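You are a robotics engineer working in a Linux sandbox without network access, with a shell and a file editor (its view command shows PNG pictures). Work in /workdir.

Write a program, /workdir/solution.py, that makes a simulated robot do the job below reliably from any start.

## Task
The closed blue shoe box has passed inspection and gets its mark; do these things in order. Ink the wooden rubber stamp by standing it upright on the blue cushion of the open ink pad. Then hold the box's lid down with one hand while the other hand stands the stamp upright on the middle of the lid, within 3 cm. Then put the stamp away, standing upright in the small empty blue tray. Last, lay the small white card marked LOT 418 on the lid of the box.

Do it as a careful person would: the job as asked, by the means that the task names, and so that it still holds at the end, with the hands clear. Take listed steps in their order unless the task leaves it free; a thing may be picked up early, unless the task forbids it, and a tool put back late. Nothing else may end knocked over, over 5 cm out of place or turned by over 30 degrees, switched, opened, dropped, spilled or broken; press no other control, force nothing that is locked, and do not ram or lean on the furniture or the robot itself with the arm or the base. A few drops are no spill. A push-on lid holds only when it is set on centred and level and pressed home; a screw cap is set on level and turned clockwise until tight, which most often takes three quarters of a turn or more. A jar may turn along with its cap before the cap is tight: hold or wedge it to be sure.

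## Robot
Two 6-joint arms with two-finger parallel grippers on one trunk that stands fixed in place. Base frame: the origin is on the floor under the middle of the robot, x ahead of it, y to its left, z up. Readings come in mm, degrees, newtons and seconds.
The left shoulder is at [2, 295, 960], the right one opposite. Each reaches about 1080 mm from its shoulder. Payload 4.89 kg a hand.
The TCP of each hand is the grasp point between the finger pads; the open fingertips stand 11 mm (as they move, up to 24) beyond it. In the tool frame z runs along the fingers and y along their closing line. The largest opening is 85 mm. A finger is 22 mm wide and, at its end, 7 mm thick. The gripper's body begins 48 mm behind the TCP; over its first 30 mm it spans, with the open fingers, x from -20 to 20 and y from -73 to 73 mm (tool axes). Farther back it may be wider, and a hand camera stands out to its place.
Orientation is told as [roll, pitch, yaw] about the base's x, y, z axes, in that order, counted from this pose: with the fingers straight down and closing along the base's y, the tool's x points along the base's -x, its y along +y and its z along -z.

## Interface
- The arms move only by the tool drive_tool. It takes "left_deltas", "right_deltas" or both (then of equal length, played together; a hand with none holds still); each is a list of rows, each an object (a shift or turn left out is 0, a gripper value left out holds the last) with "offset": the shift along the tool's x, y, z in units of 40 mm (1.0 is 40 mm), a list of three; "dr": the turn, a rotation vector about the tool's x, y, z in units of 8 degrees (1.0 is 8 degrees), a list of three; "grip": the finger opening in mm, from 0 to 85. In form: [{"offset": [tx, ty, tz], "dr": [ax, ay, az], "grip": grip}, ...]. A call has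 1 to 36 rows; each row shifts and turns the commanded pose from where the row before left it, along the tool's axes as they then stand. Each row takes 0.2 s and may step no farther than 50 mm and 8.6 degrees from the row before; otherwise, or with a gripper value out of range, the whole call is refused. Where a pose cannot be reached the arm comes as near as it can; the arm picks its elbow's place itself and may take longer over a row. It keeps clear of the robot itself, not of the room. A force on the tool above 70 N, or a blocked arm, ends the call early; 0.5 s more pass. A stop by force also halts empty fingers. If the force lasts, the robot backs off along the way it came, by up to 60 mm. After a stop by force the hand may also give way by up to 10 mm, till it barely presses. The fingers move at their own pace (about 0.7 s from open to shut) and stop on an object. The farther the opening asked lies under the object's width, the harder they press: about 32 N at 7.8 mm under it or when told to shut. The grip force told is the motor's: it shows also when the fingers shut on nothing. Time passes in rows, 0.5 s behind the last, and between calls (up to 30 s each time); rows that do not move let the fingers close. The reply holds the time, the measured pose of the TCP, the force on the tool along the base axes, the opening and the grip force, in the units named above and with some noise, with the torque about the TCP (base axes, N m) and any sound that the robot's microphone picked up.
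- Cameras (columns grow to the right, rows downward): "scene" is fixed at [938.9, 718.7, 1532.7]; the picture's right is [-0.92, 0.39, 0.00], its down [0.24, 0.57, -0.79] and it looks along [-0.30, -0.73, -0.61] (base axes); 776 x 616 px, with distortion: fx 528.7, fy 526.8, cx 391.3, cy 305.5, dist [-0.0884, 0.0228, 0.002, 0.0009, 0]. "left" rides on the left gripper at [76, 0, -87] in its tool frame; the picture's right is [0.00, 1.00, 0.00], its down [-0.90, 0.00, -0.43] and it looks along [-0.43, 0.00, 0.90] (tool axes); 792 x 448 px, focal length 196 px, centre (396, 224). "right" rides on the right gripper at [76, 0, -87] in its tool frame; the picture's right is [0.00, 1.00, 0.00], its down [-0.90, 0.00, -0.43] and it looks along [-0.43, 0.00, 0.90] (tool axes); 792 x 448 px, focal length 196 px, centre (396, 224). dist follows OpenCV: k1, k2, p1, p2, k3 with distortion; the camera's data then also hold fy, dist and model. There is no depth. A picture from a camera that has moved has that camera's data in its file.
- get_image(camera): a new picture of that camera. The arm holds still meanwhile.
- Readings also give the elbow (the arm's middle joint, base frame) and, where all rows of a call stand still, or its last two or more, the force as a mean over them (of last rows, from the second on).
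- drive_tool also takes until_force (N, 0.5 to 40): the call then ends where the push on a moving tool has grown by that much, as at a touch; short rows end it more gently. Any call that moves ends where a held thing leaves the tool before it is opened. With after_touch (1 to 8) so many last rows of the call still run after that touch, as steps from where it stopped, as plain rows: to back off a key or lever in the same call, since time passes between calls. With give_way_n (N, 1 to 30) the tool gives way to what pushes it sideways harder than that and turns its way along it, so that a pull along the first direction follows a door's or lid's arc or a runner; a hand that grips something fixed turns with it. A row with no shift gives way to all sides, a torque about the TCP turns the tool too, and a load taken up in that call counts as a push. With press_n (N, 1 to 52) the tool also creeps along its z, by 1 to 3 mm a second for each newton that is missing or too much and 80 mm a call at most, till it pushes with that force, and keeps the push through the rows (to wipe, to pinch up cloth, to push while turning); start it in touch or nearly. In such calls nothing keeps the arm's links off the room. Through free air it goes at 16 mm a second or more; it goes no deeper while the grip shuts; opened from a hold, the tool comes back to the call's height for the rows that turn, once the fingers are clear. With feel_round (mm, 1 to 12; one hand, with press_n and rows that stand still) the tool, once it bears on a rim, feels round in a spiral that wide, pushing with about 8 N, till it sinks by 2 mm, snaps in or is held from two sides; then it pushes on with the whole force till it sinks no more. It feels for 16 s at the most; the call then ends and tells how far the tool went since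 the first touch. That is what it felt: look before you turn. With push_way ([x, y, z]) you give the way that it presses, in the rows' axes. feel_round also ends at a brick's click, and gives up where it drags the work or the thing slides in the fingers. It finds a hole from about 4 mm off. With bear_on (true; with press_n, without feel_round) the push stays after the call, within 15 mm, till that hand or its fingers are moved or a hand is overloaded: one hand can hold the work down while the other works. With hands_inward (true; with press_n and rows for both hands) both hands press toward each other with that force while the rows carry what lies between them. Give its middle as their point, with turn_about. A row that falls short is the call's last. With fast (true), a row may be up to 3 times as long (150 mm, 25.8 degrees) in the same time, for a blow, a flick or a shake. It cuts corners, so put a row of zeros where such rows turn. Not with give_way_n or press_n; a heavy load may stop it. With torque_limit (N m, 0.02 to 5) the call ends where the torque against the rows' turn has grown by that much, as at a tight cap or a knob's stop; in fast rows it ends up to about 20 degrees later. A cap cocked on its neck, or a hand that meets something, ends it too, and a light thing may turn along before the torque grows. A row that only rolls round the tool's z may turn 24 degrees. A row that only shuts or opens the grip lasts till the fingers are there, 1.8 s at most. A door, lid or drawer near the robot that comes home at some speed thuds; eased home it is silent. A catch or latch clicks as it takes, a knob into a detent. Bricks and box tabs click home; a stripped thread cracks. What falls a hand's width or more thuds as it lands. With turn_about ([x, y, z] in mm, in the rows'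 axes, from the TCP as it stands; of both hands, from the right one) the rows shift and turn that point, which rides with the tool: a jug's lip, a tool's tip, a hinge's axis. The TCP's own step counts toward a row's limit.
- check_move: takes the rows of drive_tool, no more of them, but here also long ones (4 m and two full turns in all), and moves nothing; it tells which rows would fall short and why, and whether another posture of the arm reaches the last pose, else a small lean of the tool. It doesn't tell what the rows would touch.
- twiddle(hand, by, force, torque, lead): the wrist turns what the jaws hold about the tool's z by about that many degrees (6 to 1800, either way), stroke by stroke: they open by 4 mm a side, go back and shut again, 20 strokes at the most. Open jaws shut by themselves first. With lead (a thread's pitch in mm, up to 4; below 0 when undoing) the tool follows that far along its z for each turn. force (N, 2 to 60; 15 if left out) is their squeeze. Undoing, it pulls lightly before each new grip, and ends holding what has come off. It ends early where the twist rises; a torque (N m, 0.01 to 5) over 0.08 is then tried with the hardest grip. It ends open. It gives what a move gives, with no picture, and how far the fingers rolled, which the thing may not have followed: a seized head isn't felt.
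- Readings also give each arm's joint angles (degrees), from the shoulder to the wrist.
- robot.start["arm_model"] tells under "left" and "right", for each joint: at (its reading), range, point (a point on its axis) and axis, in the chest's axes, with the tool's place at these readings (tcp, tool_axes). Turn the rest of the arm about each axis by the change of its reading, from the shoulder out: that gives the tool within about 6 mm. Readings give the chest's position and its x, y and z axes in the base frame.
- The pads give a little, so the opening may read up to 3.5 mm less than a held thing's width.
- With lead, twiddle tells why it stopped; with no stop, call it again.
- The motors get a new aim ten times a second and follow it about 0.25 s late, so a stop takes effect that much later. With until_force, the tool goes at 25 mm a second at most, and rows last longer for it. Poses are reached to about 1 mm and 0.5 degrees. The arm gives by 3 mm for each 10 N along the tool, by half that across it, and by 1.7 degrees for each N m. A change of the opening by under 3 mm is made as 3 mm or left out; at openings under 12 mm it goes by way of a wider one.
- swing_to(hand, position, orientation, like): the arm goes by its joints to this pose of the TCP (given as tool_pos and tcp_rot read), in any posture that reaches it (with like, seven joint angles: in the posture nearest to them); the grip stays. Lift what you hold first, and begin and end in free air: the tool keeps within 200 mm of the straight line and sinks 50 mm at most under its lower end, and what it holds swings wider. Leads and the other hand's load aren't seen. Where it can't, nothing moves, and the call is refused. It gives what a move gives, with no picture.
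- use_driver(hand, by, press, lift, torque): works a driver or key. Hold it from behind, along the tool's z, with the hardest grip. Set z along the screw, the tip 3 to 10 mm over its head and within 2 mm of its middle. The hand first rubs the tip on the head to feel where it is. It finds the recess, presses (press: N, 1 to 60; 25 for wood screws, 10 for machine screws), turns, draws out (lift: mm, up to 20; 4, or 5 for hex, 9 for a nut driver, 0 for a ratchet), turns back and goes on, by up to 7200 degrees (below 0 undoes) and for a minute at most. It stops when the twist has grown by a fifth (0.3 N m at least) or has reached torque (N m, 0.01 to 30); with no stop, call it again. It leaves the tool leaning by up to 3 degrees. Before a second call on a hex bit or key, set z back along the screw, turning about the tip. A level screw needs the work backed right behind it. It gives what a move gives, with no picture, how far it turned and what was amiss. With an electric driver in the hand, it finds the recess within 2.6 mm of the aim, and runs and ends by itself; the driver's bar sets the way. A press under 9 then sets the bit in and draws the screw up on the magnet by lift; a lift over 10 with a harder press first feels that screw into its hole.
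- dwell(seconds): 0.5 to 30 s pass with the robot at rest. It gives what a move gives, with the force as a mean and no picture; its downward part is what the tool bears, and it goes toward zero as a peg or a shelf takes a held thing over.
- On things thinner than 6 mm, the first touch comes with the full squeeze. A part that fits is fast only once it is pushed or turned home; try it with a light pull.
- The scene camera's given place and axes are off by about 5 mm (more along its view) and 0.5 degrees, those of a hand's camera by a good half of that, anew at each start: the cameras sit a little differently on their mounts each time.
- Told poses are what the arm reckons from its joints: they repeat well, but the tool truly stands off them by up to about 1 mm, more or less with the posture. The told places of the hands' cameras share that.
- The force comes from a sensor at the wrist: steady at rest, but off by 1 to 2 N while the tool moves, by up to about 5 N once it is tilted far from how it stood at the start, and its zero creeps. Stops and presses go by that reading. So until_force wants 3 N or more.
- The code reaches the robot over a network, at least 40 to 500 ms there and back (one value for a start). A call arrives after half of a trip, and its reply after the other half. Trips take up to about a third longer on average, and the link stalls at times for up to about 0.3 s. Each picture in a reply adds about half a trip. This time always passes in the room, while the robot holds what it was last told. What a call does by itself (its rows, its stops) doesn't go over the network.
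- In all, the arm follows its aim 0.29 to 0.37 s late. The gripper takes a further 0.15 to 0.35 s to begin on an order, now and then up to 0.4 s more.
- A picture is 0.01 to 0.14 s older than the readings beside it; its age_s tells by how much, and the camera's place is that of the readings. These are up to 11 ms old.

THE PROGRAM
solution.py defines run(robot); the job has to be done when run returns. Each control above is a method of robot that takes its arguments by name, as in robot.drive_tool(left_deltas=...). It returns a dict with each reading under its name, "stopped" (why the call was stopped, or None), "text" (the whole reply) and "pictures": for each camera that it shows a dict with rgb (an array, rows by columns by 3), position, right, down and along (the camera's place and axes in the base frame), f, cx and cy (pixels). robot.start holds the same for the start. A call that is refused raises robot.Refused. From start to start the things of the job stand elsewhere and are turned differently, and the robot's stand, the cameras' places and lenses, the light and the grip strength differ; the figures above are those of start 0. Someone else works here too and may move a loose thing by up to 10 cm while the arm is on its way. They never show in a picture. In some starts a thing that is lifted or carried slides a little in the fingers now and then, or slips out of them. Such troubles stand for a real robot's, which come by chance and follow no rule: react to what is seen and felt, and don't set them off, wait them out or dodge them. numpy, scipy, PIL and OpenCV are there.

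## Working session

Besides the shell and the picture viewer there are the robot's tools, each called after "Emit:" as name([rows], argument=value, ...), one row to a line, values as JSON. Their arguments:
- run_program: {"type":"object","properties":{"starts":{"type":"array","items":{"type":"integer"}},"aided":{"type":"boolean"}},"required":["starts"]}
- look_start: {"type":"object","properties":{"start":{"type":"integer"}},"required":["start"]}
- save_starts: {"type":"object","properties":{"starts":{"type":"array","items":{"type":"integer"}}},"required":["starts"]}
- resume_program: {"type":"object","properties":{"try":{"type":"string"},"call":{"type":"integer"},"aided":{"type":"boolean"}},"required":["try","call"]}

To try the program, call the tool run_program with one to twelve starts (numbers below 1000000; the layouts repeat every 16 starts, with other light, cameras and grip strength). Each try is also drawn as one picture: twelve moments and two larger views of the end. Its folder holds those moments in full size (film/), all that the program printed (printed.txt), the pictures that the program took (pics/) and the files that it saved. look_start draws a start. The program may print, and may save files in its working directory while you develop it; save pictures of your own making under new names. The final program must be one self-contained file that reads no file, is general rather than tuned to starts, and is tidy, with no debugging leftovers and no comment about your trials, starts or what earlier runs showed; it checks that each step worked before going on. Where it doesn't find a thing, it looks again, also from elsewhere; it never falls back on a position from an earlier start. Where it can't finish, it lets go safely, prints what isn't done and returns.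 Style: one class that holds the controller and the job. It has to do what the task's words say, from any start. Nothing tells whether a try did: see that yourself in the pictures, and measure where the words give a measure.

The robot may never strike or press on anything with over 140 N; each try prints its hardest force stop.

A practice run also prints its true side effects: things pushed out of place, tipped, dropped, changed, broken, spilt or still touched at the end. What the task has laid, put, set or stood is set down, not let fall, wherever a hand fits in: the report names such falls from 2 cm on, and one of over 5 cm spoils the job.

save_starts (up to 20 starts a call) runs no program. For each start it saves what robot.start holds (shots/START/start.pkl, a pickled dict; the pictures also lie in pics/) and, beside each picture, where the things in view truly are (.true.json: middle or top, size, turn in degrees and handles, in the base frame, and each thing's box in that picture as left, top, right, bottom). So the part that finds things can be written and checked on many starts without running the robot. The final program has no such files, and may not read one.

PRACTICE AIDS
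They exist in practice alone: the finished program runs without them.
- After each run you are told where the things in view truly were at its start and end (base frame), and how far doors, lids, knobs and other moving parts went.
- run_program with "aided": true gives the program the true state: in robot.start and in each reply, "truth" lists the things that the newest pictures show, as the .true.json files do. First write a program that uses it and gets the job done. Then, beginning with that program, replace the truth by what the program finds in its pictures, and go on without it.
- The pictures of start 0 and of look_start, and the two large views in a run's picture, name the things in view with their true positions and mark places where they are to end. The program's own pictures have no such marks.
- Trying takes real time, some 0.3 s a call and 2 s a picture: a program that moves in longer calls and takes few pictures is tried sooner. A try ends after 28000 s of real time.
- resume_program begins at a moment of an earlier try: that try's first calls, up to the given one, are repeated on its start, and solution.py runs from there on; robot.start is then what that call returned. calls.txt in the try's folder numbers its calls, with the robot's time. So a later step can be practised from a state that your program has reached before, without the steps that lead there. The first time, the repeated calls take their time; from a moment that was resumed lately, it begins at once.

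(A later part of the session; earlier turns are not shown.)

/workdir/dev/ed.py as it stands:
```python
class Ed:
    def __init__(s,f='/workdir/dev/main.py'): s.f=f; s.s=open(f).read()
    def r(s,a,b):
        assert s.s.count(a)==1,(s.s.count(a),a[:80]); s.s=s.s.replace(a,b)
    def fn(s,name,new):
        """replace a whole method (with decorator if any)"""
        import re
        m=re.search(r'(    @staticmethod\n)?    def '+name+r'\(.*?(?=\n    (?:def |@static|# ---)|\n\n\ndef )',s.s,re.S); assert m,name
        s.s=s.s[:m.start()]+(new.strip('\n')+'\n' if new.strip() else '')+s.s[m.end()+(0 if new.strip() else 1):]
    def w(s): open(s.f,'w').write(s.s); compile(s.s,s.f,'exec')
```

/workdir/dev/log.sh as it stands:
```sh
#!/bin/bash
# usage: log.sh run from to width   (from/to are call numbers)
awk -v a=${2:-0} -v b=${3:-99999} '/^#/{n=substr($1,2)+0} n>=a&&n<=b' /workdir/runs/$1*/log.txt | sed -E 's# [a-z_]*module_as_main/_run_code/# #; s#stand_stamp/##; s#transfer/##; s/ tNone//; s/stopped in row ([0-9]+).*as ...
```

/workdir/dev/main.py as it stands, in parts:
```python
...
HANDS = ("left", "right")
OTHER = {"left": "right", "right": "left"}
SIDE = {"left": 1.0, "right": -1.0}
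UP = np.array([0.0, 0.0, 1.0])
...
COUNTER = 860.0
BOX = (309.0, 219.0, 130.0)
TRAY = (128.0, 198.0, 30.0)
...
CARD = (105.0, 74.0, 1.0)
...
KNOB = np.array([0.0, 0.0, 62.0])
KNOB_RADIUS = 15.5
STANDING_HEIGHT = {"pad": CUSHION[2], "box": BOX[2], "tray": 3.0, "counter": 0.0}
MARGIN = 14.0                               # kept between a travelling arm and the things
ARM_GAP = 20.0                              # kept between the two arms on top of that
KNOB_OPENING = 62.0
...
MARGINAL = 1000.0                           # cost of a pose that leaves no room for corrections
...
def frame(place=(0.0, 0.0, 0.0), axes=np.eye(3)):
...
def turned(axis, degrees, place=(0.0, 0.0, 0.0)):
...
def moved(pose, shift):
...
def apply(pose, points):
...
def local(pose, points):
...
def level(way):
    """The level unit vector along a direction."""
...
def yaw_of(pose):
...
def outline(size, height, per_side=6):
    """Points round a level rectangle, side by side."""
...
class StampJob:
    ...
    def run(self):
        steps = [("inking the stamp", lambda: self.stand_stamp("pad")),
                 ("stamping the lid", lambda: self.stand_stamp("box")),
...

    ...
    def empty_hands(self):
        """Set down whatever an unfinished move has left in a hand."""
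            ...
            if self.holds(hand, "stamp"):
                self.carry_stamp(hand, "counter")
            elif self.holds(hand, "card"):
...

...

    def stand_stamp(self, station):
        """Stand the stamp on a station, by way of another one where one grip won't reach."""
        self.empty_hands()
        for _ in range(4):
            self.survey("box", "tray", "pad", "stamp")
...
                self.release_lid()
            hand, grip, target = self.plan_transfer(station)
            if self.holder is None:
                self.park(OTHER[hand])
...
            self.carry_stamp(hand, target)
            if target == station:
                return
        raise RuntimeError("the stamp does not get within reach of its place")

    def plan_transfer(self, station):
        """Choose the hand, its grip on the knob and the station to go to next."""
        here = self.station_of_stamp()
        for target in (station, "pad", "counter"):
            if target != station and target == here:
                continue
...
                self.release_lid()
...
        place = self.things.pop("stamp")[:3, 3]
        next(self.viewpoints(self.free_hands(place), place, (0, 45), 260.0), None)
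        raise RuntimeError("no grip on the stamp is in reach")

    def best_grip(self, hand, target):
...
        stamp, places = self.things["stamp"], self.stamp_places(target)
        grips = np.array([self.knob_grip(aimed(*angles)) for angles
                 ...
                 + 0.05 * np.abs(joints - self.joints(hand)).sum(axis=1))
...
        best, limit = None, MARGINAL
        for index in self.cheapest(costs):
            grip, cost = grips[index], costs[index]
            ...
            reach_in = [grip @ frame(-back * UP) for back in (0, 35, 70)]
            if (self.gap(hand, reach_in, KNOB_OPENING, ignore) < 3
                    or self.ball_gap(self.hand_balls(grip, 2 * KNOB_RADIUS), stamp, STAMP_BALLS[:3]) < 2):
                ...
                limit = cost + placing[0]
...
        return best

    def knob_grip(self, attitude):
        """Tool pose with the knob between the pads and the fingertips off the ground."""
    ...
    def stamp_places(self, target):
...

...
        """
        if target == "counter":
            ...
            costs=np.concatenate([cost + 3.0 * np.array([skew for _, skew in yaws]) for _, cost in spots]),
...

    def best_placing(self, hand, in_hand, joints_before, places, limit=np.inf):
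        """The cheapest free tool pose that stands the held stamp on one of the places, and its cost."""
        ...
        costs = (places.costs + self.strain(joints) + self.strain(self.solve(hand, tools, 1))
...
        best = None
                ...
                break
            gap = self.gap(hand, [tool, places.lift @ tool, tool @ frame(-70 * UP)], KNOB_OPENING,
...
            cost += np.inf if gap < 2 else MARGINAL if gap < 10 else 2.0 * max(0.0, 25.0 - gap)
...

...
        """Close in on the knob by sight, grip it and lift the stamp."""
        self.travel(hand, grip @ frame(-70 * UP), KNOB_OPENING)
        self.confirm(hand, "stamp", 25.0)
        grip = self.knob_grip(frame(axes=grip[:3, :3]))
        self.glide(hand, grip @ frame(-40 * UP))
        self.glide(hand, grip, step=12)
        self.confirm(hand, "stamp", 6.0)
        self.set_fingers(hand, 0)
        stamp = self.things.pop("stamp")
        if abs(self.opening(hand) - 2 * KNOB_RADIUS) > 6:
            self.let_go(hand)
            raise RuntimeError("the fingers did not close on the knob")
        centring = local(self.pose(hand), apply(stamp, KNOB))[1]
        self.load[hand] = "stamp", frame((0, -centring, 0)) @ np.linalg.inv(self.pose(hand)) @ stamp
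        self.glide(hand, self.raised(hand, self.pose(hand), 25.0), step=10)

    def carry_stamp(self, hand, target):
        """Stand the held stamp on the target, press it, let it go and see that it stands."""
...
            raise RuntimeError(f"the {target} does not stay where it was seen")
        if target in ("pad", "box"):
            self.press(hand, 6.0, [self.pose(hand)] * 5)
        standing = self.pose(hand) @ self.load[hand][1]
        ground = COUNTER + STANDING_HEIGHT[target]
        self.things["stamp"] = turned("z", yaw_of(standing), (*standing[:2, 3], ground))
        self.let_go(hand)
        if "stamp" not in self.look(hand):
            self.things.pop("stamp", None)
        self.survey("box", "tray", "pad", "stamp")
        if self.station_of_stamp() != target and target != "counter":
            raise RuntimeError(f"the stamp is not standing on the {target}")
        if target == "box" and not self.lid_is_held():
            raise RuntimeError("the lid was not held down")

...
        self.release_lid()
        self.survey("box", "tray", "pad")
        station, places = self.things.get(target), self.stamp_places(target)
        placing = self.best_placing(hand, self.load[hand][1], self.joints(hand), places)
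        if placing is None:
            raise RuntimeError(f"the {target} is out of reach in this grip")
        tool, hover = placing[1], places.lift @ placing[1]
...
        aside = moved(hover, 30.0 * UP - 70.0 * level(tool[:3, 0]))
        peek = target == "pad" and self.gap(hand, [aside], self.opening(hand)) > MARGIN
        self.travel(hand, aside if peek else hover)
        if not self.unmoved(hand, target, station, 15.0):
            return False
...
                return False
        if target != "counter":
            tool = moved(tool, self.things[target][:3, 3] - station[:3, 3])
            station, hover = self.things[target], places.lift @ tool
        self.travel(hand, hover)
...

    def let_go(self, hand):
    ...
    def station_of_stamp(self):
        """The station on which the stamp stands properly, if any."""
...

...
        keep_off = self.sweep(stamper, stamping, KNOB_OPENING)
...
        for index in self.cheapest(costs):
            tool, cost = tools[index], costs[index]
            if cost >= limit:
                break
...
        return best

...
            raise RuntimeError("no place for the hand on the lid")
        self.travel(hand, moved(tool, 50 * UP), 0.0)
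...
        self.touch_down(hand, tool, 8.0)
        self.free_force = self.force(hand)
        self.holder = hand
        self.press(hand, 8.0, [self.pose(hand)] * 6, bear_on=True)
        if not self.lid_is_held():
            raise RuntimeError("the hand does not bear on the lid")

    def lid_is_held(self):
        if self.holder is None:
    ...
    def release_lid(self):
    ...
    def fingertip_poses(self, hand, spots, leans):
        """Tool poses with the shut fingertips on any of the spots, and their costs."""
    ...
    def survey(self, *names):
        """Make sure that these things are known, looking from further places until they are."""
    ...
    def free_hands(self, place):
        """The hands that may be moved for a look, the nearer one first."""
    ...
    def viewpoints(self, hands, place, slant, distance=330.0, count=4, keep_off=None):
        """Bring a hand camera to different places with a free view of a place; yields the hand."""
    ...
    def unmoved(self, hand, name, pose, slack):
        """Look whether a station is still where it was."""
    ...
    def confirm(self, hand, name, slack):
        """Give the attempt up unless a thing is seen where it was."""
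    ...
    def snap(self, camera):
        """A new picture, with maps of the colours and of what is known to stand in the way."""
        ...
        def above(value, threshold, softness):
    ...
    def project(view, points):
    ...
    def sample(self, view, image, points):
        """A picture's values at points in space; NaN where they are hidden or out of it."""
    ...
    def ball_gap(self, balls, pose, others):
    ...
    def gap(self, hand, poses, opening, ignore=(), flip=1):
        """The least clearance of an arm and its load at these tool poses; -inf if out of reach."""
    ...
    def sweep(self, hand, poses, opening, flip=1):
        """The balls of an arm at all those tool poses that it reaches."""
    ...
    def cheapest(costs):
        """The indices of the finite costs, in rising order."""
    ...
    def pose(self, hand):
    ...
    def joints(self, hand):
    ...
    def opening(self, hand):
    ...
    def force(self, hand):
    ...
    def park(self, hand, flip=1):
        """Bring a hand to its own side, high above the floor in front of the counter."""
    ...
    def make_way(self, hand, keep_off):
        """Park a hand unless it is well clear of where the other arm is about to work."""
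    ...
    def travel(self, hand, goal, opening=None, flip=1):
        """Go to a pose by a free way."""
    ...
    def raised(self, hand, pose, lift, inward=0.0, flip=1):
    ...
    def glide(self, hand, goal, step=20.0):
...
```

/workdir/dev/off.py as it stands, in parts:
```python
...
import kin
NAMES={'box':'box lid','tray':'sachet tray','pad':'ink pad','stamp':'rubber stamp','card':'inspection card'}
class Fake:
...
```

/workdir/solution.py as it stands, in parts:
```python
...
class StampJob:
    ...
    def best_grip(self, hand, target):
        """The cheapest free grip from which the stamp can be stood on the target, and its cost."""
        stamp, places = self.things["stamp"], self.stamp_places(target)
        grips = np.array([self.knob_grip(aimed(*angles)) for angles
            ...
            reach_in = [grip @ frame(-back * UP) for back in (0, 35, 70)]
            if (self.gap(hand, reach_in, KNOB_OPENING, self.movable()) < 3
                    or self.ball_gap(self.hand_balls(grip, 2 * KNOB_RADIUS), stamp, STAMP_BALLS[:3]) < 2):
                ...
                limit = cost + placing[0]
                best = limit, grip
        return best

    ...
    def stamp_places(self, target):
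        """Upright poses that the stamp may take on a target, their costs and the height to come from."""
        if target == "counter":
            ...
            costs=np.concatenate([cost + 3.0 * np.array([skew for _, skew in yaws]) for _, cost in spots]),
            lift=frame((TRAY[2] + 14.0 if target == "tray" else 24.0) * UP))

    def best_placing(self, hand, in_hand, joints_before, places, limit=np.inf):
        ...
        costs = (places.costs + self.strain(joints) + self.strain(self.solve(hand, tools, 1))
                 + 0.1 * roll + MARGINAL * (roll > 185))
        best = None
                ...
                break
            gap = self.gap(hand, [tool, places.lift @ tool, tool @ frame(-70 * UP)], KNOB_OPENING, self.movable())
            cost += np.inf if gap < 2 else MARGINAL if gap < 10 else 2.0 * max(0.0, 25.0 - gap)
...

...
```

```bash
cd /workdir/dev; cat > /tmp/e.py <<'E'
from ed import Ed
e=Ed()
e.fn('stand_stamp','''
    def stand_stamp(self, station):
        """Stand the stamp on a station, by way of another one where one grip won't reach."""
        self.empty_hands()
        for _ in range(4):
            self.survey("box", "tray", "pad", "stamp")
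            if station == "box" or self.station_of_stamp() != "box":
                self.release_lid()
            hand, grip, target = self.plan_transfer(station)
            if self.holder is None:
                self.park(OTHER[hand])
            self.pick_stamp(hand, grip)
            self.carry_stamp(hand, target)
            if target == station:
                return
        raise RuntimeError("the stamp does not get within reach of its place")
''')
e.fn('plan_transfer','''
    def plan_transfer(self, station):
        """Choose the hand, its grip on the knob and the station to go to next."""
        here = self.station_of_stamp()
        for target in (station, "pad", "counter"):
            if target != station and target == here:
                continue
            plans = [self.best_grip(hand, target) for hand in HANDS if hand != self.holder]
            for plan in sorted(filter(None, plans), key=lambda plan: plan.cost):
                if target != "box" or self.plan_hold(plan.hand, plan.placing) is not None:
                    return plan.hand, plan.grip, target
            if self.holder:
                self.release_lid()
                return self.plan_transfer(station)
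        place = self.things.pop("stamp")[:3, 3]
        next(self.viewpoints(self.free_hands(place), place, (0, 45), 260.0), None)
        raise RuntimeError("no grip on the stamp is in reach")
''')
e.r('''        """The cheapest free grip from which the stamp can be stood on the target, and its cost."""
        stamp, places = self.things["stamp"], self.stamp_places(target)''','''        """The cheapest free grip from which the stamp can be stood on the target, if any."""
        stamp, places = self.things["stamp"], self.stamp_places(target)''')
e.r('''                best = limit, grip
''','''                best = SimpleNamespace(cost=limit, hand=hand, grip=grip, placing=placing[1])
''')
e.r('self.gap(hand, reach_in, KNOB_OPENING, self.movable()) < 3','self.gap(hand, reach_in, KNOB_OPENING, ignore) < 3')
e.r('''        best, limit = None, MARGINAL
''','''        ignore = ("stamp",) if self.holder else ("stamp", "other arm")
        best, limit = None, MARGINAL
''')
e.fn('movable','')
e.r('''tool @ frame(-70 * UP)], KNOB_OPENING, self.movable())''','''tool @ frame(-70 * UP)], KNOB_OPENING,
                           ("stamp", "other arm"))''')
e.r('''                 + 0.1 * roll + MARGINAL * (roll > 185))''','''                 + 0.1 * roll + MARGINAL * (roll > 185) + places.shared * (1.0 + SIDE[hand] * tools[:, 1, 2]))''')
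e.r('''            lift=frame((TRAY[2] + 14.0 if target == "tray" else 24.0) * UP))''','''            lift=frame((TRAY[2] + 14.0 if target == "tray" else 24.0) * UP),
            shared=60.0 if target == "box" else 0.0)''')
e.r('''        """Upright poses that the stamp may take on a target, their costs and the height to come from."""''','''        """Upright poses that the stamp may take on a target, and their costs.

        lift leads to the pose to come down from; shared weighs the room left for the other hand.
        """''')
e.fn('transfer','')
e.fn('pick_stamp','''
    def pick_stamp(self, hand, grip):
        """Close in on the knob by sight, grip it and lift the stamp."""
        self.travel(hand, grip @ frame(-70 * UP), KNOB_OPENING)
        self.confirm(hand, "stamp", 25.0)
        grip = self.knob_grip(frame(axes=grip[:3, :3]))
        self.glide(hand, grip @ frame(-40 * UP))
        self.glide(hand, grip, step=12)
        self.confirm(hand, "stamp", 6.0)
        self.set_fingers(hand, 0)
        stamp = self.things.pop("stamp")
        if abs(self.opening(hand) - 2 * KNOB_RADIUS) > 6:
            self.let_go(hand)
            raise RuntimeError("the fingers did not close on the knob")
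        centring = local(self.pose(hand), apply(stamp, KNOB))[1]
        self.load[hand] = "stamp", frame((0, -centring, 0)) @ np.linalg.inv(self.pose(hand)) @ stamp
        self.glide(hand, self.raised(hand, self.pose(hand), 25.0), step=10)
''')
e.fn('carry_stamp','''
    def carry_stamp(self, hand, target):
        """Stand the held stamp on the target, press it, let it go and see that it stands."""
        if not any(self.lower_stamp(hand, target) for _ in range(4)):
            raise RuntimeError(f"the {target} does not stay where it was seen")
        if target in ("pad", "box"):
            self.press(hand, 6.0, [self.pose(hand)] * 5)
        standing = self.pose(hand) @ self.load[hand][1]
        ground = COUNTER + STANDING_HEIGHT[target]
        self.things["stamp"] = turned("z", yaw_of(standing), (*standing[:2, 3], ground))
        self.let_go(hand)
        if "stamp" not in self.look(hand):
            self.things.pop("stamp", None)
        self.survey("box", "tray", "pad", "stamp")
        if self.station_of_stamp() != target and target != "counter":
            raise RuntimeError(f"the stamp is not standing on the {target}")
        if target == "box" and not self.lid_is_held():
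            raise RuntimeError("the lid was not held down")

    def lower_stamp(self, hand, target):
        """Bring the held stamp down on the target; False if the target has moved meanwhile."""
        self.release_lid()
        self.survey("box", "tray", "pad")
        station, places = self.things.get(target), self.stamp_places(target)
        placing = self.best_placing(hand, self.load[hand][1], self.joints(hand), places)
        if placing is None:
            raise RuntimeError(f"the {target} is out of reach in this grip")
        tool, hover = placing[1], places.lift @ placing[1]
        self.make_way(OTHER[hand], self.sweep(hand, [tool, hover], KNOB_OPENING))
        aside = moved(hover, 30.0 * UP - 70.0 * level(tool[:3, 0]))
        peek = target == "pad" and self.gap(hand, [aside], self.opening(hand)) > MARGIN
        self.travel(hand, aside if peek else hover)
        if not self.unmoved(hand, target, station, 15.0):
            return False
        if target == "box":
            self.hold_lid(hand, tool)
            if not self.unmoved(hand, target, station, 20.0):
                return False
        if target != "counter":
            tool = moved(tool, self.things[target][:3, 3] - station[:3, 3])
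            station, hover = self.things[target], places.lift @ tool
        self.travel(hand, hover)
        self.touch_down(hand, tool, 16.0)
        if self.unmoved(hand, target, station, 8.0):
            return True
        self.glide(hand, hover, step=10)
        return False
''')
e.fn('hold_lid','''
    def plan_hold(self, stamper, placing):
        """A pose for the other hand's shut fingers on the lid, well clear of the stamping arm."""
        hand = OTHER[stamper]
        stamping = [placing, moved(placing, 25 * UP), placing @ frame(-70 * UP)]
        keep_off = self.sweep(stamper, stamping, KNOB_OPENING)
        spots = apply(self.things["box"], outline(np.subtract(BOX, 56), BOX[2], 4))
        tools, costs = self.fingertip_poses(hand, spots, range(0, 70, 10))
        best, limit, ample = None, MARGINAL, 100.0
        for index in self.cheapest(costs):
            tool, cost = tools[index], costs[index]
            if cost >= limit:
                break
            room = self.ball_gap(self.sweep(hand, [tool, moved(tool, 50 * UP)], 0.0), frame(), keep_off)
            cost += max(0.0, ample - room)
            if room > ARM_GAP + MARGIN and cost < limit and self.gap(
                    hand, [moved(tool, 15 * UP), moved(tool, 50 * UP)], 0.0, ("other arm",)) > 8:
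                best, limit = tool, cost
        return best

    def hold_lid(self, stamper, placing):
        """Press on the lid with the hand that doesn't stamp."""
        hand, tool = OTHER[stamper], self.plan_hold(stamper, placing)
        if tool is None:
            raise RuntimeError("no place for the hand on the lid")
        self.travel(hand, moved(tool, 50 * UP), 0.0)
        self.confirm(hand, "box", 18.0)
        self.touch_down(hand, tool, 8.0)
        self.free_force = self.force(hand)
        self.holder = hand
        self.press(hand, 8.0, [self.pose(hand)] * 6, bear_on=True)
        if not self.lid_is_held():
            raise RuntimeError("the hand does not bear on the lid")
''')
e.w()
E
./py /tmp/e.py; time ./py sim.py
```

```text
OK   0 85c 746r gap50 4s l:s@14 l:s@130 l:s@3 r:c@130 0 
OK   1 85c 769r gap32 5s l:s@14 l:s@130 l:s@3 r:c@130 0 
OK   2 85c 730r gap34 5s l:s@14 l:s@130 l:s@3 r:c@130 0 
OK   3 97c 964r gap39 49s r:s@14 r:s@130 r:s@3 r:c@130 6 laying the card on the lid: no free way for the card to the counter's edge | laying the card on the lid: no view of the card | laying the card on the lid: the card has moved
OK   4 88c 778r gap21 5s l:s@14 r:s@130 l:s@3 r:c@130 0 
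OK   5 89c 837r gap43 5s l:s@14 l:s@130 l:s@3 r:c@130 1 laying the card on the lid: no view of the card
OK   6 88c 810r gap14 4s l:s@14 r:s@130 l:s@3 r:c@130 0 
OK   7 84c 773r gap45 4s l:s@14 r:s@130 l:s@3 r:c@130 1 laying the card on the lid: no view of the card
OK   8 86c 801r gap33 4s l:s@14 l:s@130 l:s@3 r:c@130 0 
OK   9 87c 774r gap46 3s l:s@14 r:s@130 r:s@3 r:c@130 0 
OK   10 85c 837r gap34 3s l:s@14 l:s@130 l:s@3 r:c@130 0 
OK   11 84c 733r gap50 4s l:s@14 l:s@130 l:s@3 r:c@130 0 
OK   12 87c 858r gap34 4s l:s@14 r:s@130 r:s@3 r:c@130 0 
OK   13 85c 742r gap52 3s l:s@14 l:s@130 l:s@3 r:c@130 0 
OK   14 85c 746r gap65 4s l:s@14 l:s@130 l:s@3 r:c@130 0 
OK   15 85c 752r gap49 4s l:s@14 l:s@130 l:s@3 r:c@130 0 
real	0m59.484s
user	1m55.057s
sys	0m0.238s
```

```bash
cd /workdir; dev/log.sh 006_start1 70 200 170 | grep -v "glide\|set_fingers" | sed -E 's/ q\[[^]]*\]//; s/ F\[[^]]*\]//' | head -60; echo ------;  dev/log.sh 006_start5 70 200 170 | grep -v "glide\|set_fingers" | sed -E 's/ q\[[^]]*\]//; s/ F\[[^]]*\]//' | head -90
```

```text
#70 t130.0 carry_stamp/touch_down/feel  l 13r p[957.7,356.2,926.5] o29.9 TOUCH9
#71 carry_stamp/unmoved/look/look left 
     look 0.1s tray d(4,-1,1deg)
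      held: off [0,1,-1] tilt 0 yaw -1
#74 carry_stamp/look/look left 
     look 0.1s tray d(1,-2,-0deg); pad d(4,-6,0deg); stamp d(3,-1,1deg) true[957,357,903]
>>> done: putting the stamp away
#75 find_card/seen_by left 
#76 find_card/seen_by right 
#77 t142.2 find_card/viewpoints  l 29r p[883.1,415.1,1065.4] o62.3 
#78 find_card/seen_by left 
#79 t145.5 find_card/viewpoints  l 10r p[935.9,484.7,1065.8] o62.3 
#80 find_card/seen_by left 
>>> laying the card on the lid: the card is not seen
#81 find_card/seen_by left 
#82 find_card/seen_by right 
#83 t152.9 find_card/viewpoints  l 27r p[489.9,142.1,1009.1] o62.3 
#84 find_card/seen_by left 
     find_card 1.0s card d(6,-2,0deg) true[676,143,860] edge 632.7 0.0 over 6.7
     plan_slide 0.2s ('left',array([-27.,  0.,  0.]))
#86 t158.2 slide_card/travel  l 11r p[688.8,141.2,934.6] o0.0 
#87 slide_card/find_card/seen_by right 
#88 t162.4 slide_card/find_card/viewpoints  r 14r p[553.1,12.7,1008.6] o0.0 
#89 slide_card/find_card/seen_by right 
     find_card 0.7s card d(-3,-2,-0deg) true[676,143,860] edge 625.8 0.0 over 8.8
#91 t166.5 slide_card/touch_down/feel  l 7r p[688.5,141.5,885.1] o0.0 TOUCH6
#92 slide_card/find_card/seen_by right 
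     find_card 0.2s card d(-3,-2,-0deg) true[676,143,860] edge 625.7 0.0 over 8.8
#93 t169.5 slide_card/press  l 10r p[661.2,142,884.8] o0.0 
#95 find_card/seen_by left 
#96 find_card/seen_by right 
     find_card 0.7s card d(-4,-1,-1deg) true[651,143,860] edge 625.8 0.0 over 34.4
#97 t175.7 pinch_card/park/travel  l 13r p[500.8,301.9,1210.7] o0.0 
#98 t181.8 pinch_card/travel/park/travel  r 27r p[440.2,-300.1,1209.9] o0.0 
#99 t186.3 pinch_card/travel/park  r 0r p[539.4,-280.2,1180.4] o0.0 
#101 t192.4 pinch_card/travel  r 18r p[527.4,124.3,859.5] o29.9 
#102 pinch_card/find_card/seen_by left 
#103 t195.6 pinch_card/find_card/viewpoints  l 11r p[735.6,225.4,1065.4] o0.0 
#104 pinch_card/find_card/seen_by left 
     find_card 0.4s card d(2,1,-0deg) true[651,143,860] edge 633.8 0.0 over 36.8
#106 t201.4 pinch_card/feel  r 18r p[605.5,139.9,861] o29.9 TOUCH17
#112 t215.0 pinch_card/check_held_card/viewpoints  l 27r p[576,144,1149.7] o0.0 
#113 pinch_card/check_held_card left 
#114 t218.1 put_card_down/park/travel  l 9r p[440.2,300.5,1210.1] o0.0 
#115 t225.0 put_card_down/travel  r 31r p[735.9,-205.7,1061] o0.7 
#116 put_card_down/unmoved/look/look right 
     look 0.1s box d(-2,-5,-0deg); pad d(-3,-4,-1deg)
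#117 t227.6 put_card_down/feel  r 8r p[735.7,-205.4,1042.2] o0.7 
#119 t232.7 put_card_down  r 14r p[743.2,-205.7,1027.5] o36.0 
#122 find_card/seen_by left 
#123 find_card/seen_by right 
     find_card 0.3s card d(-1,-3,-0deg) true[773,-217,990] edge 628.9 0.0 over -85.7
>>> done: laying the card on the lid
#124 t240.1 clear_away/park/travel  r 7r p[540.4,-280.2,1180.8] o36.0 
#125 t244.6 clear_away/park  r 0r p[440.5,-300.8,1210] o36.0 
>>> truth: ['ink pad 4mm tilt0','box lid 1mm tilt0','sachet tray 4mm tilt0']
------
#71 carry_stamp/look/look left 
     look 0.1s tray d(-0,2,-1deg); pad d(-2,-1,-0deg); stamp d(0,1,-1deg) true[1046,326,903]
>>> done: putting the stamp away
#72 find_card/seen_by left 
#73 find_card/seen_by right 
#74 t161.5 find_card/viewpoints  l 11r p[743.7,222.5,973.9] o62.3 
#75 find_card/seen_by left 
     find_card 1.4s card d(-1,-3,0deg) true[748,-23,860] edge 628.1 -0.5 over -75.0
     plan_slide 0.2s ('left',array([-106.,   1.,   0.]))
#77 t168.1 slide_card/travel  l 13r p[752.6,-27,936] o0.0 
#78 slide_card/find_card/seen_by right 
>>> laying the card on the lid: the card is not seen
#79 find_card/seen_by left 
#80 find_card/seen_by right 
#81 find_card scene 
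#82 t178.1 find_card/viewpoints  l 27r p[623.6,-11.2,1065.6] o0.0 
#83 find_card/seen_by left 
     find_card 1.5s card d(-4,-1,-0deg) true[748,-23,860] edge 624.1 -0.5 over -75.6
     plan_slide 0.2s ('left',array([-107.,   1.,   0.]))
#84 t181.2 slide_card/travel  l 7r p[751.5,-24.3,934.9] o0.0 
#85 slide_card/find_card/seen_by right 
#86 t190.4 slide_card/find_card/viewpoints  r 36r p[710.9,-138,1069.2] o0.0 
#87 t191.9 slide_card/find_card/viewpoints  r 3r p[714.5,-135.4,1065.3] o0.0 
#88 slide_card/find_card/seen_by right 
     find_card 0.8s card d(2,5,0deg) true[748,-23,860] edge 633.2 -0.5 over -72.3
#90 t197.0 slide_card/touch_down/feel  l 7r p[751,-24.4,883.3] o0.0 TOUCH7
#91 slide_card/find_card/seen_by right 
#92 t199.8 slide_card/find_card/viewpoints  r 5r p[674.9,-145.7,1042.7] o0.0 
#93 slide_card/find_card/seen_by right 
>>> laying the card on the lid: the card is not seen
#94 find_card/seen_by left 
#95 find_card/seen_by right 
#96 find_card scene 
#97 t205.9 find_card/viewpoints  l 9r p[652.6,59.2,1064.7] o0.0 
#98 find_card/seen_by left 
     find_card 1.5s card d(-4,-1,0deg) true[778,48,860] edge 623.5 -0.5 over -106.2
     plan_slide 0.2s ('left',array([-137.,   1.,   0.]))
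#99 t209.1 slide_card/travel  l 7r p[781.1,47,934.8] o0.0 
#100 slide_card/find_card/seen_by right 
     find_card 0.2s card d(4,6,0deg) true[778,48,860] edge 633.5 -0.5 over -103.7
#102 t213.9 slide_card/touch_down/feel  l 7r p[780.8,46.6,884.1] o0.0 TOUCH7
#103 slide_card/find_card/seen_by right 
     find_card 0.2s card d(6,12,20deg) true[778,48,860] edge 633.4 -0.5 over -111.5
#104 t220.5 slide_card/press  l 25r p[644,42.4,884] o0.0 
#106 find_card/seen_by left 
     find_card 0.2s card d(-1,-1,0deg) true[650,43,860] edge 626.3 -0.5 over 22.6
#107 t227.2 pinch_card/park/travel  l 15r p[441,298.8,1211.6] o0.0 
#108 t231.1 pinch_card/travel/park/travel  r 15r p[440.1,-300.8,1209.6] o0.0 
#109 t235.8 pinch_card/travel/park  r 0r p[540,-280.3,1180] o0.0 
#111 t241.9 pinch_card/travel  r 16r p[530.1,34.5,860.2] o29.9 
#112 pinch_card/find_card/seen_by left 
#113 t246.7 pinch_card/find_card/viewpoints  l 16r p[738.1,194.1,1008.2] o0.0 
#114 pinch_card/find_card/seen_by left 
     find_card 0.7s card d(-97,105,67deg) true[650,43,860] edge 628.8 -0.5 over 121.4
>>> laying the card on the lid: the card has moved
#115 find_card/seen_by left 
#116 find_card/seen_by right 
#117 t251.4 find_card/viewpoints  l 5r p[697.8,293.4,975] o0.0 
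#118 find_card/seen_by left 
#119 t257.4 find_card/viewpoints  l 20r p[437.3,149.3,1066] o0.0 
#120 find_card/seen_by left 
#121 t263.2 find_card/viewpoints  l 21r p[599.4,324.6,1008.7] o0.0 
#122 find_card/seen_by left 
     find_card 2.4s card d(2,-8,0deg) true[650,43,860] edge 630.9 -0.5 over 23.7
#123 t268.6 pinch_card/park/travel  l 18r p[441,299.4,1210.3] o0.0 
#124 t269.8 pinch_card/travel  r 1r p[533.1,27.6,861.4] o29.9 
#125 pinch_card/find_card/seen_by left 
#126 t274.6 pinch_card/find_card/viewpoints  l 16r p[739.1,194.9,1008.7] o0.0 
#127 pinch_card/find_card/seen_by left 
#128 t279.5 pinch_card/find_card/viewpoints  l 15r p[502.5,182.1,974.3] o0.0 
#129 pinch_card/find_card/seen_by left 
     find_card 1.0s card d(4,-2,-0deg) true[650,43,860] edge 630.7 -0.5 over 22.1
#131 t286.1 pinch_card/feel  r 18r p[605.9,39.8,861.4] o29.9 TOUCH18
#137 t296.6 pinch_card/check_held_card/viewpoints  l 5r p[512.2,143.9,1059.3] o0.0 
#138 pinch_card/check_held_card left 
#139 t299.6 pinch_card/check_held_card/viewpoints  l 7r p[598.4,198.7,1094.6] o0.0 
#140 pinch_card/check_held_card left 
#141 t306.3 pinch_card/check_held_card/viewpoints  l 26r p[612.6,41.3,1166.5] o0.0 
#142 pinch_card/check_held_card left 
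#143 t310.2 put_card_down/park/travel  l 12r p[440.2,300.4,1209.9] o0.0 
#144 t317.5 put_card_down/travel  r 31r p[709.3,-322,1057.6] o0.4 
#145 put_card_down/unmoved/look/look right 
     look 0.1s box d(7,-7,-1deg)
#146 t320.4 put_card_down/feel  r 7r p[710.8,-322.2,1039.6] o0.4 
#148 t325.9 put_card_down  r 14r p[717.6,-321.8,1026.9] o34.9 
#151 find_card/seen_by left 
#152 find_card/seen_by right 
     find_card 0.3s card d(-2,-2,-0deg) true[754,-333,990] edge 637.9 -0.5 over -75.4
>>> done: laying the card on the lid
#153 t334.4 clear_away/park/travel  r 6r p[540.2,-279.7,1180] o34.9 
```

```bash
cd /workdir/dev; cat > cardv.py <<'E'
from off import *
import glob
def tcard(t):
    c=t['inspection card']; return turned('z',c['yaw'],c['centre'])
def show(items,cols=4,sc=.5):
    ims=[]
    for run,n in items:
        f=glob.glob(f'/workdir/runs/{run}/c{n:03d}_*.pkl')[0]; j,t,cam,rgb=job_pkl(f); v=j.snap(cam); im=rgb.copy()
        if 'inspection card' in t: cv2.polylines(im,[np.int32(j.project(v,apply(tcard(t),outline(np.add(CARD,14),0,1))))],True,(255,0,255))
        if 'card' in j.things: cv2.polylines(im,[np.int32(j.project(v,apply(j.things['card'],outline(np.add(CARD,24),0,1))))],True,(0,255,255))
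        im=cv2.resize(im,(int(792*sc),int(448*sc)),interpolation=cv2.INTER_AREA); cv2.putText(im,f'{run[-7:]} {n}',(3,14),0,.5,(255,255,0)); ims.append(im)
        print(run,n,t.get('inspection card',{}).get('centre'),end='; ')
    while len(ims)%cols: ims.append(ims[0]*0)
    save(np.vstack([np.hstack(ims[i:i+cols]) for i in range(0,len(ims),cols)]))
E
cat > /tmp/a.py <<'E'
from cardv import *
show([('006_start1',n) for n in (75,76,78)]+[('006_start5',n) for n in (88,91,93,103,114,118,120,127,138)],3,.75)
E
./py /tmp/a.py
```

```text
006_start1 75 [676.0, 143.0, 860.0]; 006_start1 76 [676.0, 143.0, 860.0]; 006_start1 78 [676.0, 143.0, 860.0]; 006_start5 88 [748.0, -23.0, 860.0]; 006_start5 91 [778.0, 48.0, 860.0]; 006_start5 93 [778.0, 48.0, 860.0]; 006_start5 103 [778.0, 48.0, 860.0]; 006_start5 114 [650.0, 43.0, 860.0]; 006_start5 118 [650.0, 43.0, 860.0]; 006_start5 120 [650.0, 43.0, 860.0]; 006_start5 127 [650.0, 43.0, 860.0]; 006_start5 138 [686.0, 43.0, 947.0]; 
```

View /tmp/m.png

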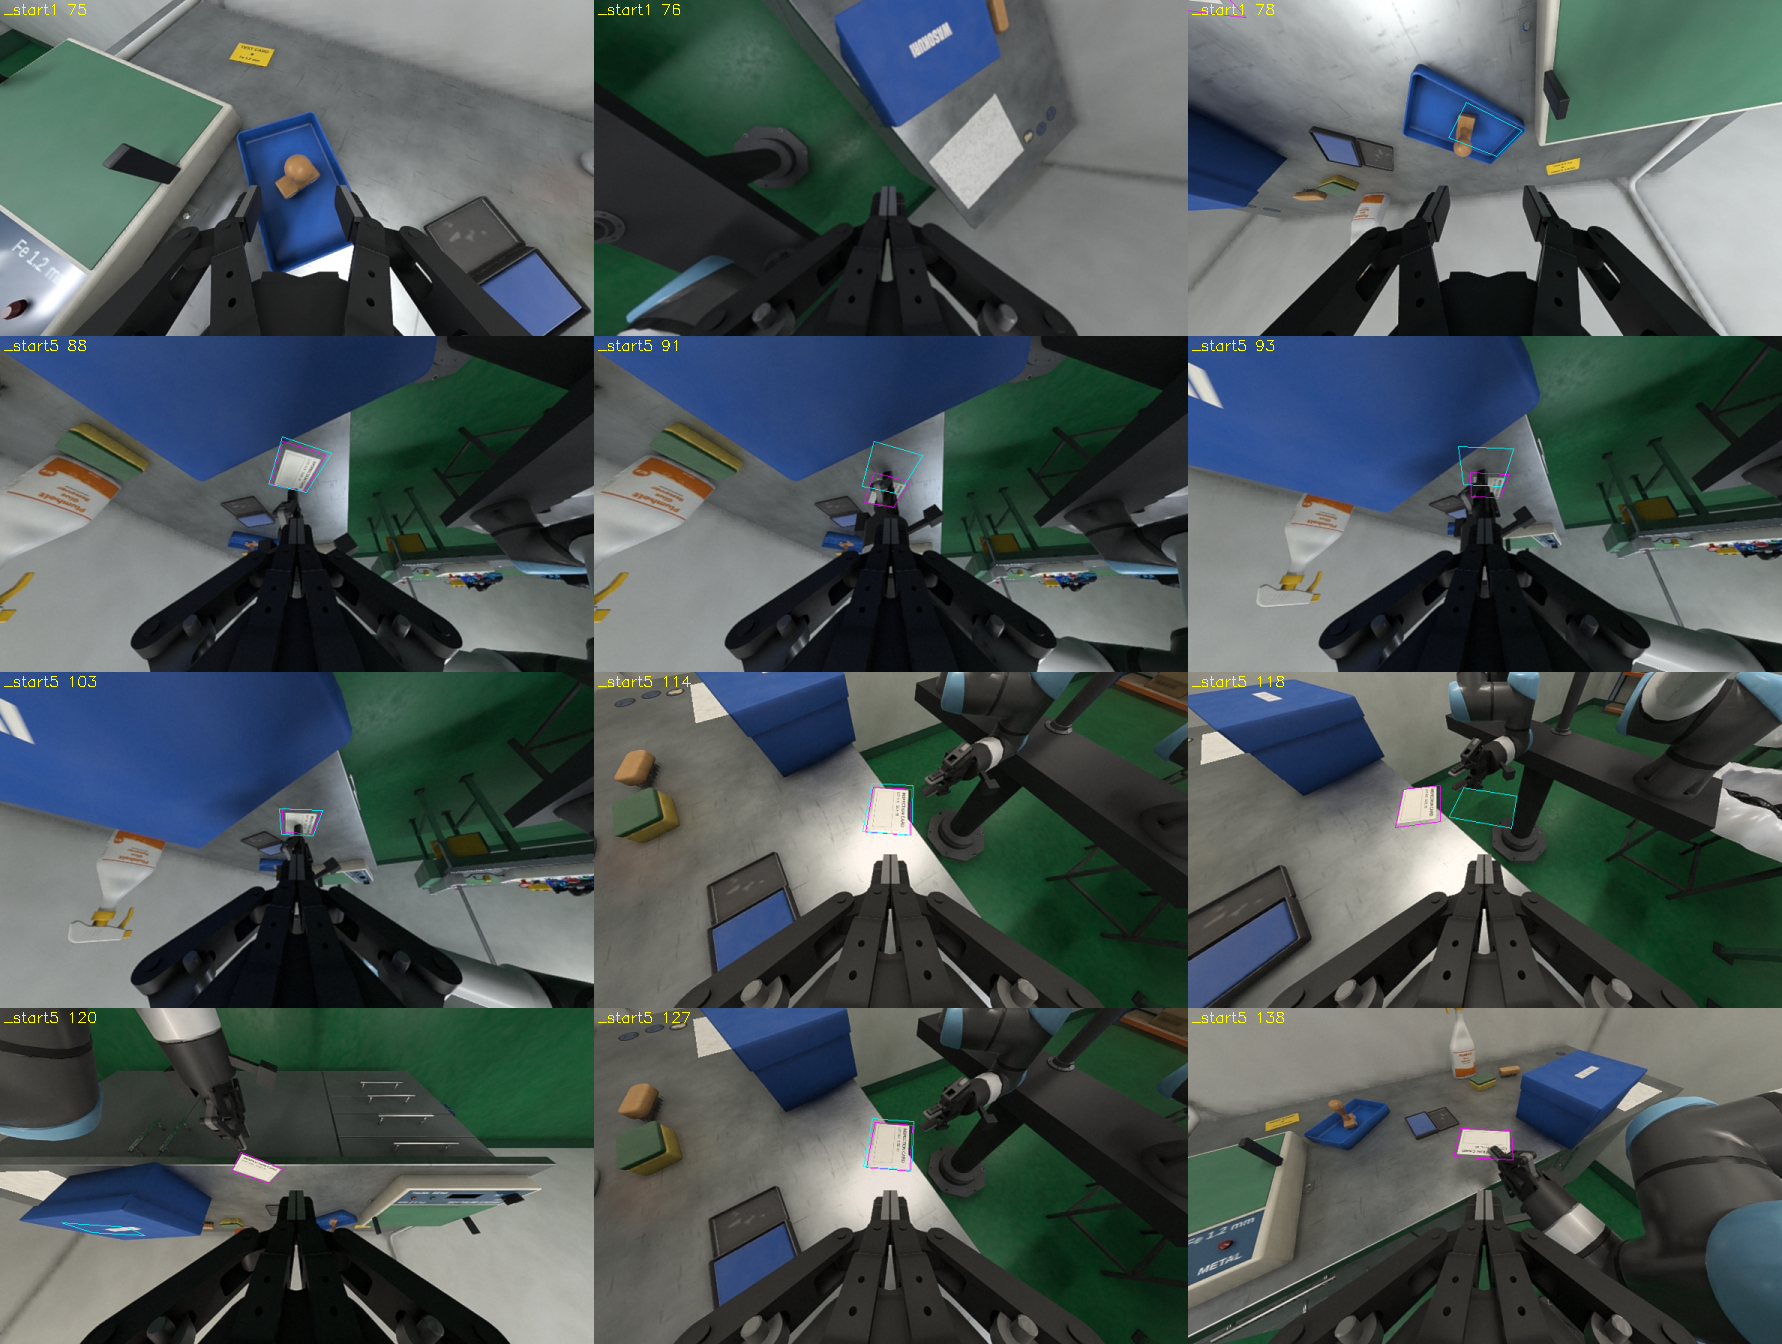

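```bash
cd /workdir/dev; cat > /tmp/a.py <<'E'
from cardv import *
ims=[]
fs=sorted(glob.glob('/workdir/runs/00[56]*/c*.pkl'))
for f in fs:
    d=pickle.load(open(f,'rb'))
    if 'inspection card' not in d['fresh'] or d['truth']['inspection card']['tilt']>3: continue
    j,t,cam,rgb=job_pkl(f); v=j.snap(cam); T=tcard(t); dist=np.linalg.norm(T[:3,3]-v.place)
    g=np.stack([*np.meshgrid(np.arange(-70,70.),np.arange(55,-55.,-1)),np.zeros((110,140))],-1); P=apply(T,g)
    if cam=='scene' or np.isfinite(j.sample(v,v.white,P)).mean()<.5: continue
    uv=j.project(v,P).astype(np.float32); im=cv2.remap(rgb,uv[...,0],uv[...,1],cv2.INTER_CUBIC)
    sl=np.degrees(np.arccos((v.place[2]-T[2,3])/dist))
    cv2.putText(im,f'{dist:.0f} {sl:.0f} {f[-18:-9]}',(1,9),0,.33,(255,0,0)); ims.append((dist,im))
print(len(ims)); ims=[i for _,i in sorted(ims,key=lambda x:x[0])][:130]
ims=ims[:66]+ims[66::3]
while len(ims)%11: ims.append(ims[0]*0)
save(np.vstack([np.hstack(ims[i:i+11]) for i in range(0,len(ims),11)]))
E
./py /tmp/a.py
```

```text
95
```

View /tmp/m.png

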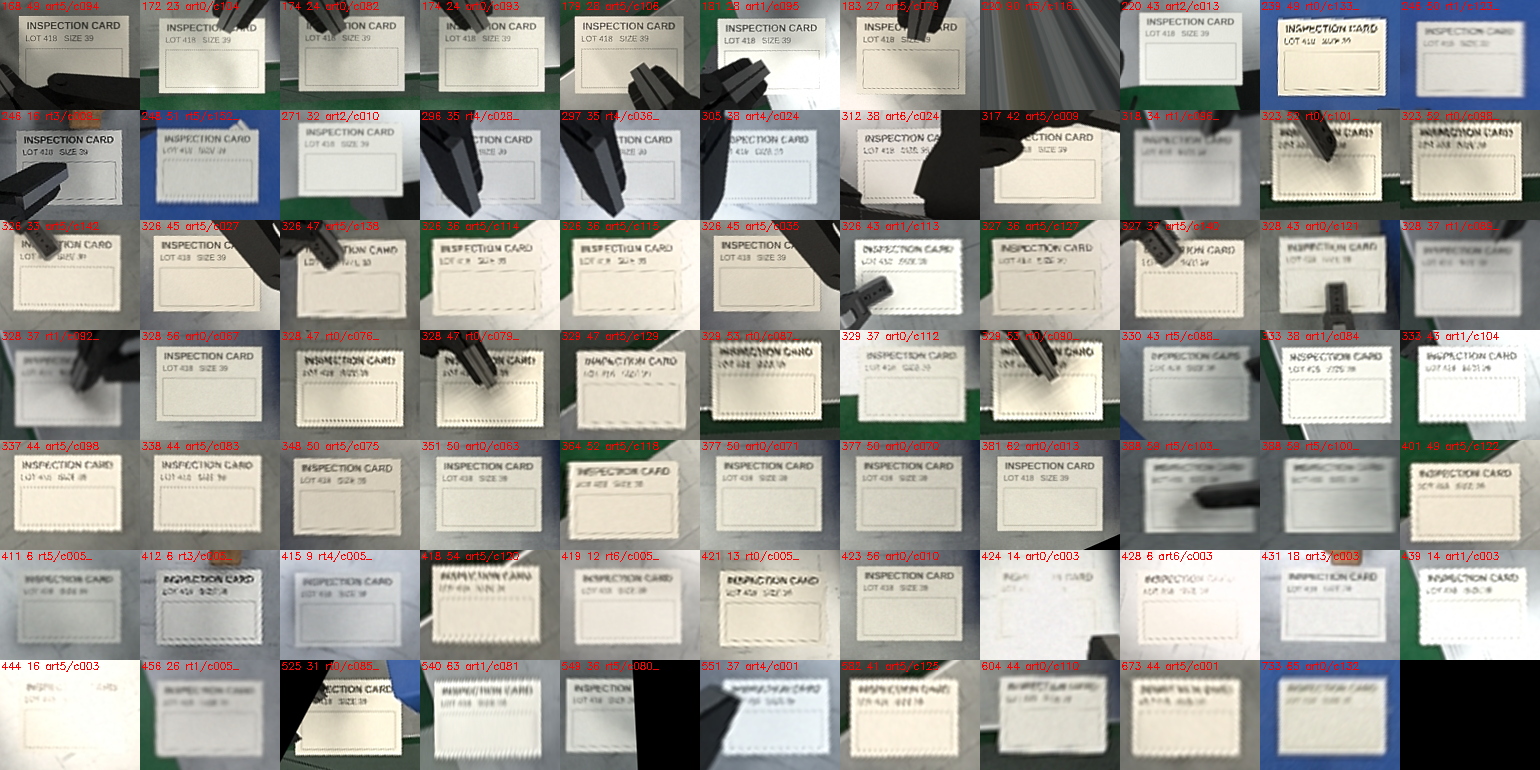

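```bash
cd /workdir/dev; cat > /tmp/e.py <<'E'
from ed import Ed
e=Ed()
e.r('''CARD_BALLS = ''','''# The card's face, painted in this order: middle, size and log brightness of paper, lines and frame.
CARD_PRINT = (((0, 0), CARD[:2], 0.0), ((0, 27), (94, 7), -0.25), ((-15, 14.5), (64, 5), -0.14),
              ((0, -13.5), (95, 36), -0.12), ((0, -13.5), (93, 34), 0.0))
CARD_BALLS = ''')
e.r('''def ring(radius''','''def lattice(half, step):
    """A square of level points, as the rows and columns of a picture."""
    ticks = step * np.arange(-int(half / step), int(half / step) + 1)
    return np.stack([*np.meshgrid(ticks, ticks), np.zeros((len(ticks),) * 2)], axis=-1)


def ring(radius''')
e.fn('match_card','''
    def match_card(self, view, plane, reach):
        """The place within reach on a plane whose outline and print are most like the card's."""
        step = 2.0
        grid, patch = lattice(reach + 80.0, step), lattice(76.0, step)
        flat = self.sample(view, view.white, apply(plane, grid))
        known, detail = np.isfinite(flat).astype(np.float32), self.detail(flat)
        paper = np.nan_to_num(self.sample(view, view.colours["paper"], apply(plane, grid))).astype(np.float32)
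        fine = lattice(76.0, 0.5)
        face = np.full(fine.shape[:2], -0.35)
        for middle, size, shade in CARD_PRINT:
            face[np.all(np.abs(fine[..., :2] - middle) <= np.divide(size, 2), axis=-1)] = shade
        pattern = self.detail(cv2.GaussianBlur(face, (0, 0), 3.0)[::4, ::4])
        used = np.all(np.abs(patch[..., :2]) < np.divide(CARD[:2], 2) + 8.0, axis=-1)
        blank = np.all(np.abs(patch[..., :2] - CARD_PRINT[-1][0]) < np.divide(CARD_PRINT[-1][1], 2), axis=-1)
        half = len(patch) // 2
        likely = cv2.blur(paper, (25, 25))[half:-half, half:-half] > 0.3
        guesses = []
        for yaw in range(0, 360, 6):
            spin = cv2.getRotationMatrix2D((half, half), -yaw, 1.0)
            scores = likely * cv2.matchTemplate(detail, cv2.warpAffine(pattern * used, spin, used.shape), cv2.TM_CCORR)
            row, column = np.unravel_index(scores.argmax(), scores.shape)
            guesses.append((scores[row, column], np.array([*grid[row + half, column + half, :2], yaw])))

        def pick(layer, values, points):
            places = apply(turned("z", values[2], (*values[:2], 0)), points)
            return map_coordinates(layer, places.T[1::-1] / step + len(grid) // 2, order=1)

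        def likeness(values):
            seen, weight = (pick(layer, values, patch[used]) for layer in (detail, known))
            wanted = pattern[used]
            energy = max(weight @ wanted ** 2, 0.7 * wanted @ wanted)
            return seen @ wanted / np.sqrt(energy * max(seen @ seen, 0.5 * energy))

        best = CARD_MATCH, None
        for _, guess in sorted(guesses, key=lambda guess: -guess[0])[:6]:
            values = minimize(lambda values: -likeness(values), guess, method="Nelder-Mead", options={
                "initial_simplex": guess + np.vstack([np.zeros(3), 2.0 * np.eye(3)]), "xatol": 0.1, "fatol": 1e-3}).x
            white, shown = (pick(layer, values, patch[blank]).mean() for layer in (paper, known))
            if likeness(values) > best[0] and white > 0.75 * shown > 0.2:
                best = likeness(values), plane @ turned("z", values[2], (*values[:2], 0))
        self.dbg = best[0]
        return best[1]

    @staticmethod
    def detail(image):
        """The edges and thin lines of a picture, all about equally strong; 0 where it is NaN."""
        known, image = np.isfinite(image).astype(np.float32), np.nan_to_num(image).astype(np.float32)
        sharp, soft = (cv2.GaussianBlur(image, (0, 0), sigma) / (cv2.GaussianBlur(known, (0, 0), sigma) + 1e-6)
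                       for sigma in (0.7, 2.0))
        return known * np.tanh((sharp - soft) / 0.03)
''')
e.r('MARGINAL = 1000.0 ','CARD_MATCH = 0.5                            # correlation of the card\'s face with a picture\nMARGINAL = 1000.0 ')
e.r('''            "green": above(''','''            "paper": above(rgb.min(axis=2) / (top + 1.0), 0.68, 0.05) * above(top, 95.0, 15.0),
            "green": above(''')
e.w()
E
./py /tmp/e.py; cat > cardeval.py <<'E'
from cardv import *
import main
from multiprocessing import Pool
main.CARD_MATCH=0.2
def one(f):
    d=pickle.load(open(f,'rb'))
    if 'inspection card' not in d['truth'] or d['counter'] is None: return
    j,t,cam,rgb=job_pkl(f); c=t['inspection card']; T=tcard(t)
    held=any(l and l[0]=='card' for l in j.load.values())
    v=j.snap(cam); vis=np.isfinite(j.sample(v,v.white,apply(T,lattice(36,6)*(1.4,1,1)))).mean(); dist=np.linalg.norm(T[:3,3]-v.place); sl=np.degrees(np.arccos((v.place[2]-T[2,3])/dist))
    out=[]
    if held: planes=[(j.pose('right')@j.load['right'][1],30.)]
    else: planes=[(j.counter@frame((150,50,0)),450.)]+([(j.things['box']@frame(130*UP),190.)] if 'box' in j.things else [])
    good=(0,None); bad=0
    for P,r in planes:
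        X=j.match_card(v,P,r)
        if X is None: continue
        e=X[:3,3]-T[:3,3]; dy=(yaw_of(X)-c['yaw']+180)%360-180
        if np.linalg.norm(e)<(30 if cam=='scene' else 15): good=(j.dbg,(*e[:2].round(),round(dy)))
        elif abs(e[2])>50 and np.linalg.norm(j.project(v,X[:3,3])-j.project(v,T[:3,3]))<25: bad=max(bad,j.dbg)
        else: bad=max(bad,j.dbg)
    return f[14:-4],round(vis,2),round(dist),round(sl),good,bad
if __name__=='__main__':
    fs=sorted(sum([glob.glob(f'/workdir/runs/{a}*/c*.pkl') for a in sys.argv[1:]],[]))
    with Pool(2) as p: R=[r for r in p.map(one,fs) if r]
    V=[r for r in R if r[1]>.6 and r[2]<700]
    print(len(R),len(V),'true scores pct',np.percentile([r[4][0] for r in V],[0,5,10,25,50,75]).round(2))
    print('low true:',[(r[0],*r[1:4],round(r[4][0],2)) for r in V if r[4][0]<.56])
    print('false:',[(r[0],round(r[5],2)) for r in sorted(R,key=lambda r:-r[5])[:10]])
    print('errors:',[(r[0],r[2],r[3],*map(int,r[4][1])) for r in R if r[4][0]>.5 and 'scene' not in r[0] and (np.hypot(*r[4][1][:2])>7 or abs(r[4][1][2])>3)])
E
time OMP_NUM_THREADS=1 ./py cardeval.py 005 006 | sed 's/np.float64//g; s/np.float32//g'
```

```text
192 77 true scores pct [0.   0.   0.59 0.72 0.8  0.85]
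low true: [('005_start0/c003_left', (0.98), 424, 14, 0), ('006_start4/c003_left', (1.0), 451, 19, 0), ('006_start5/c003_left', (1.0), 444, 16, 0), ('006_start5/c116_right', (1.0), 220, 90, 0), ('006_start6/c003_left', (1.0), 428, 6, 0), ('006_start6/c024_left', (0.7), 312, 38, (0.52))]
false: [('006_start5/c151_left', (0.64)), ('006_start1/c009_left', (0.61)), ('006_start5/c096_scene', (0.6)), ('006_start1/c034_right', (0.6)), ('006_start4/c009_left', (0.6)), ('006_start4/c012_left', (0.56)), ('005_start0/c096_right', (0.55)), ('006_start5/c051_left', (0.54)), ('005_start0/c056_left', (0.52)), ('006_start5/c054_left', (0.52))]
errors: [('005_start0/c096_right', 597, 43, 7, 6, 0), ('006_start1/c084_left', 333, 38, 7, -1, 0), ('006_start5/c073_right', 549, 36, -7, -9, 0), ('006_start5/c078_right', 549, 36, -7, -9, 0), ('006_start5/c080_right', 549, 36, -7, -9, 0), ('006_start5/c085_right', 549, 36, -7, -9, 0), ('006_start5/c100_right', 388, 59, 4, 7, 0), ('006_start5/c118_left', 364, 52, -1, -8, 0), ('006_start5/c122_left', 401, 49, 2, -7, 0)]
real	1m1.522s
user	1m57.843s
sys	0m1.780s
```

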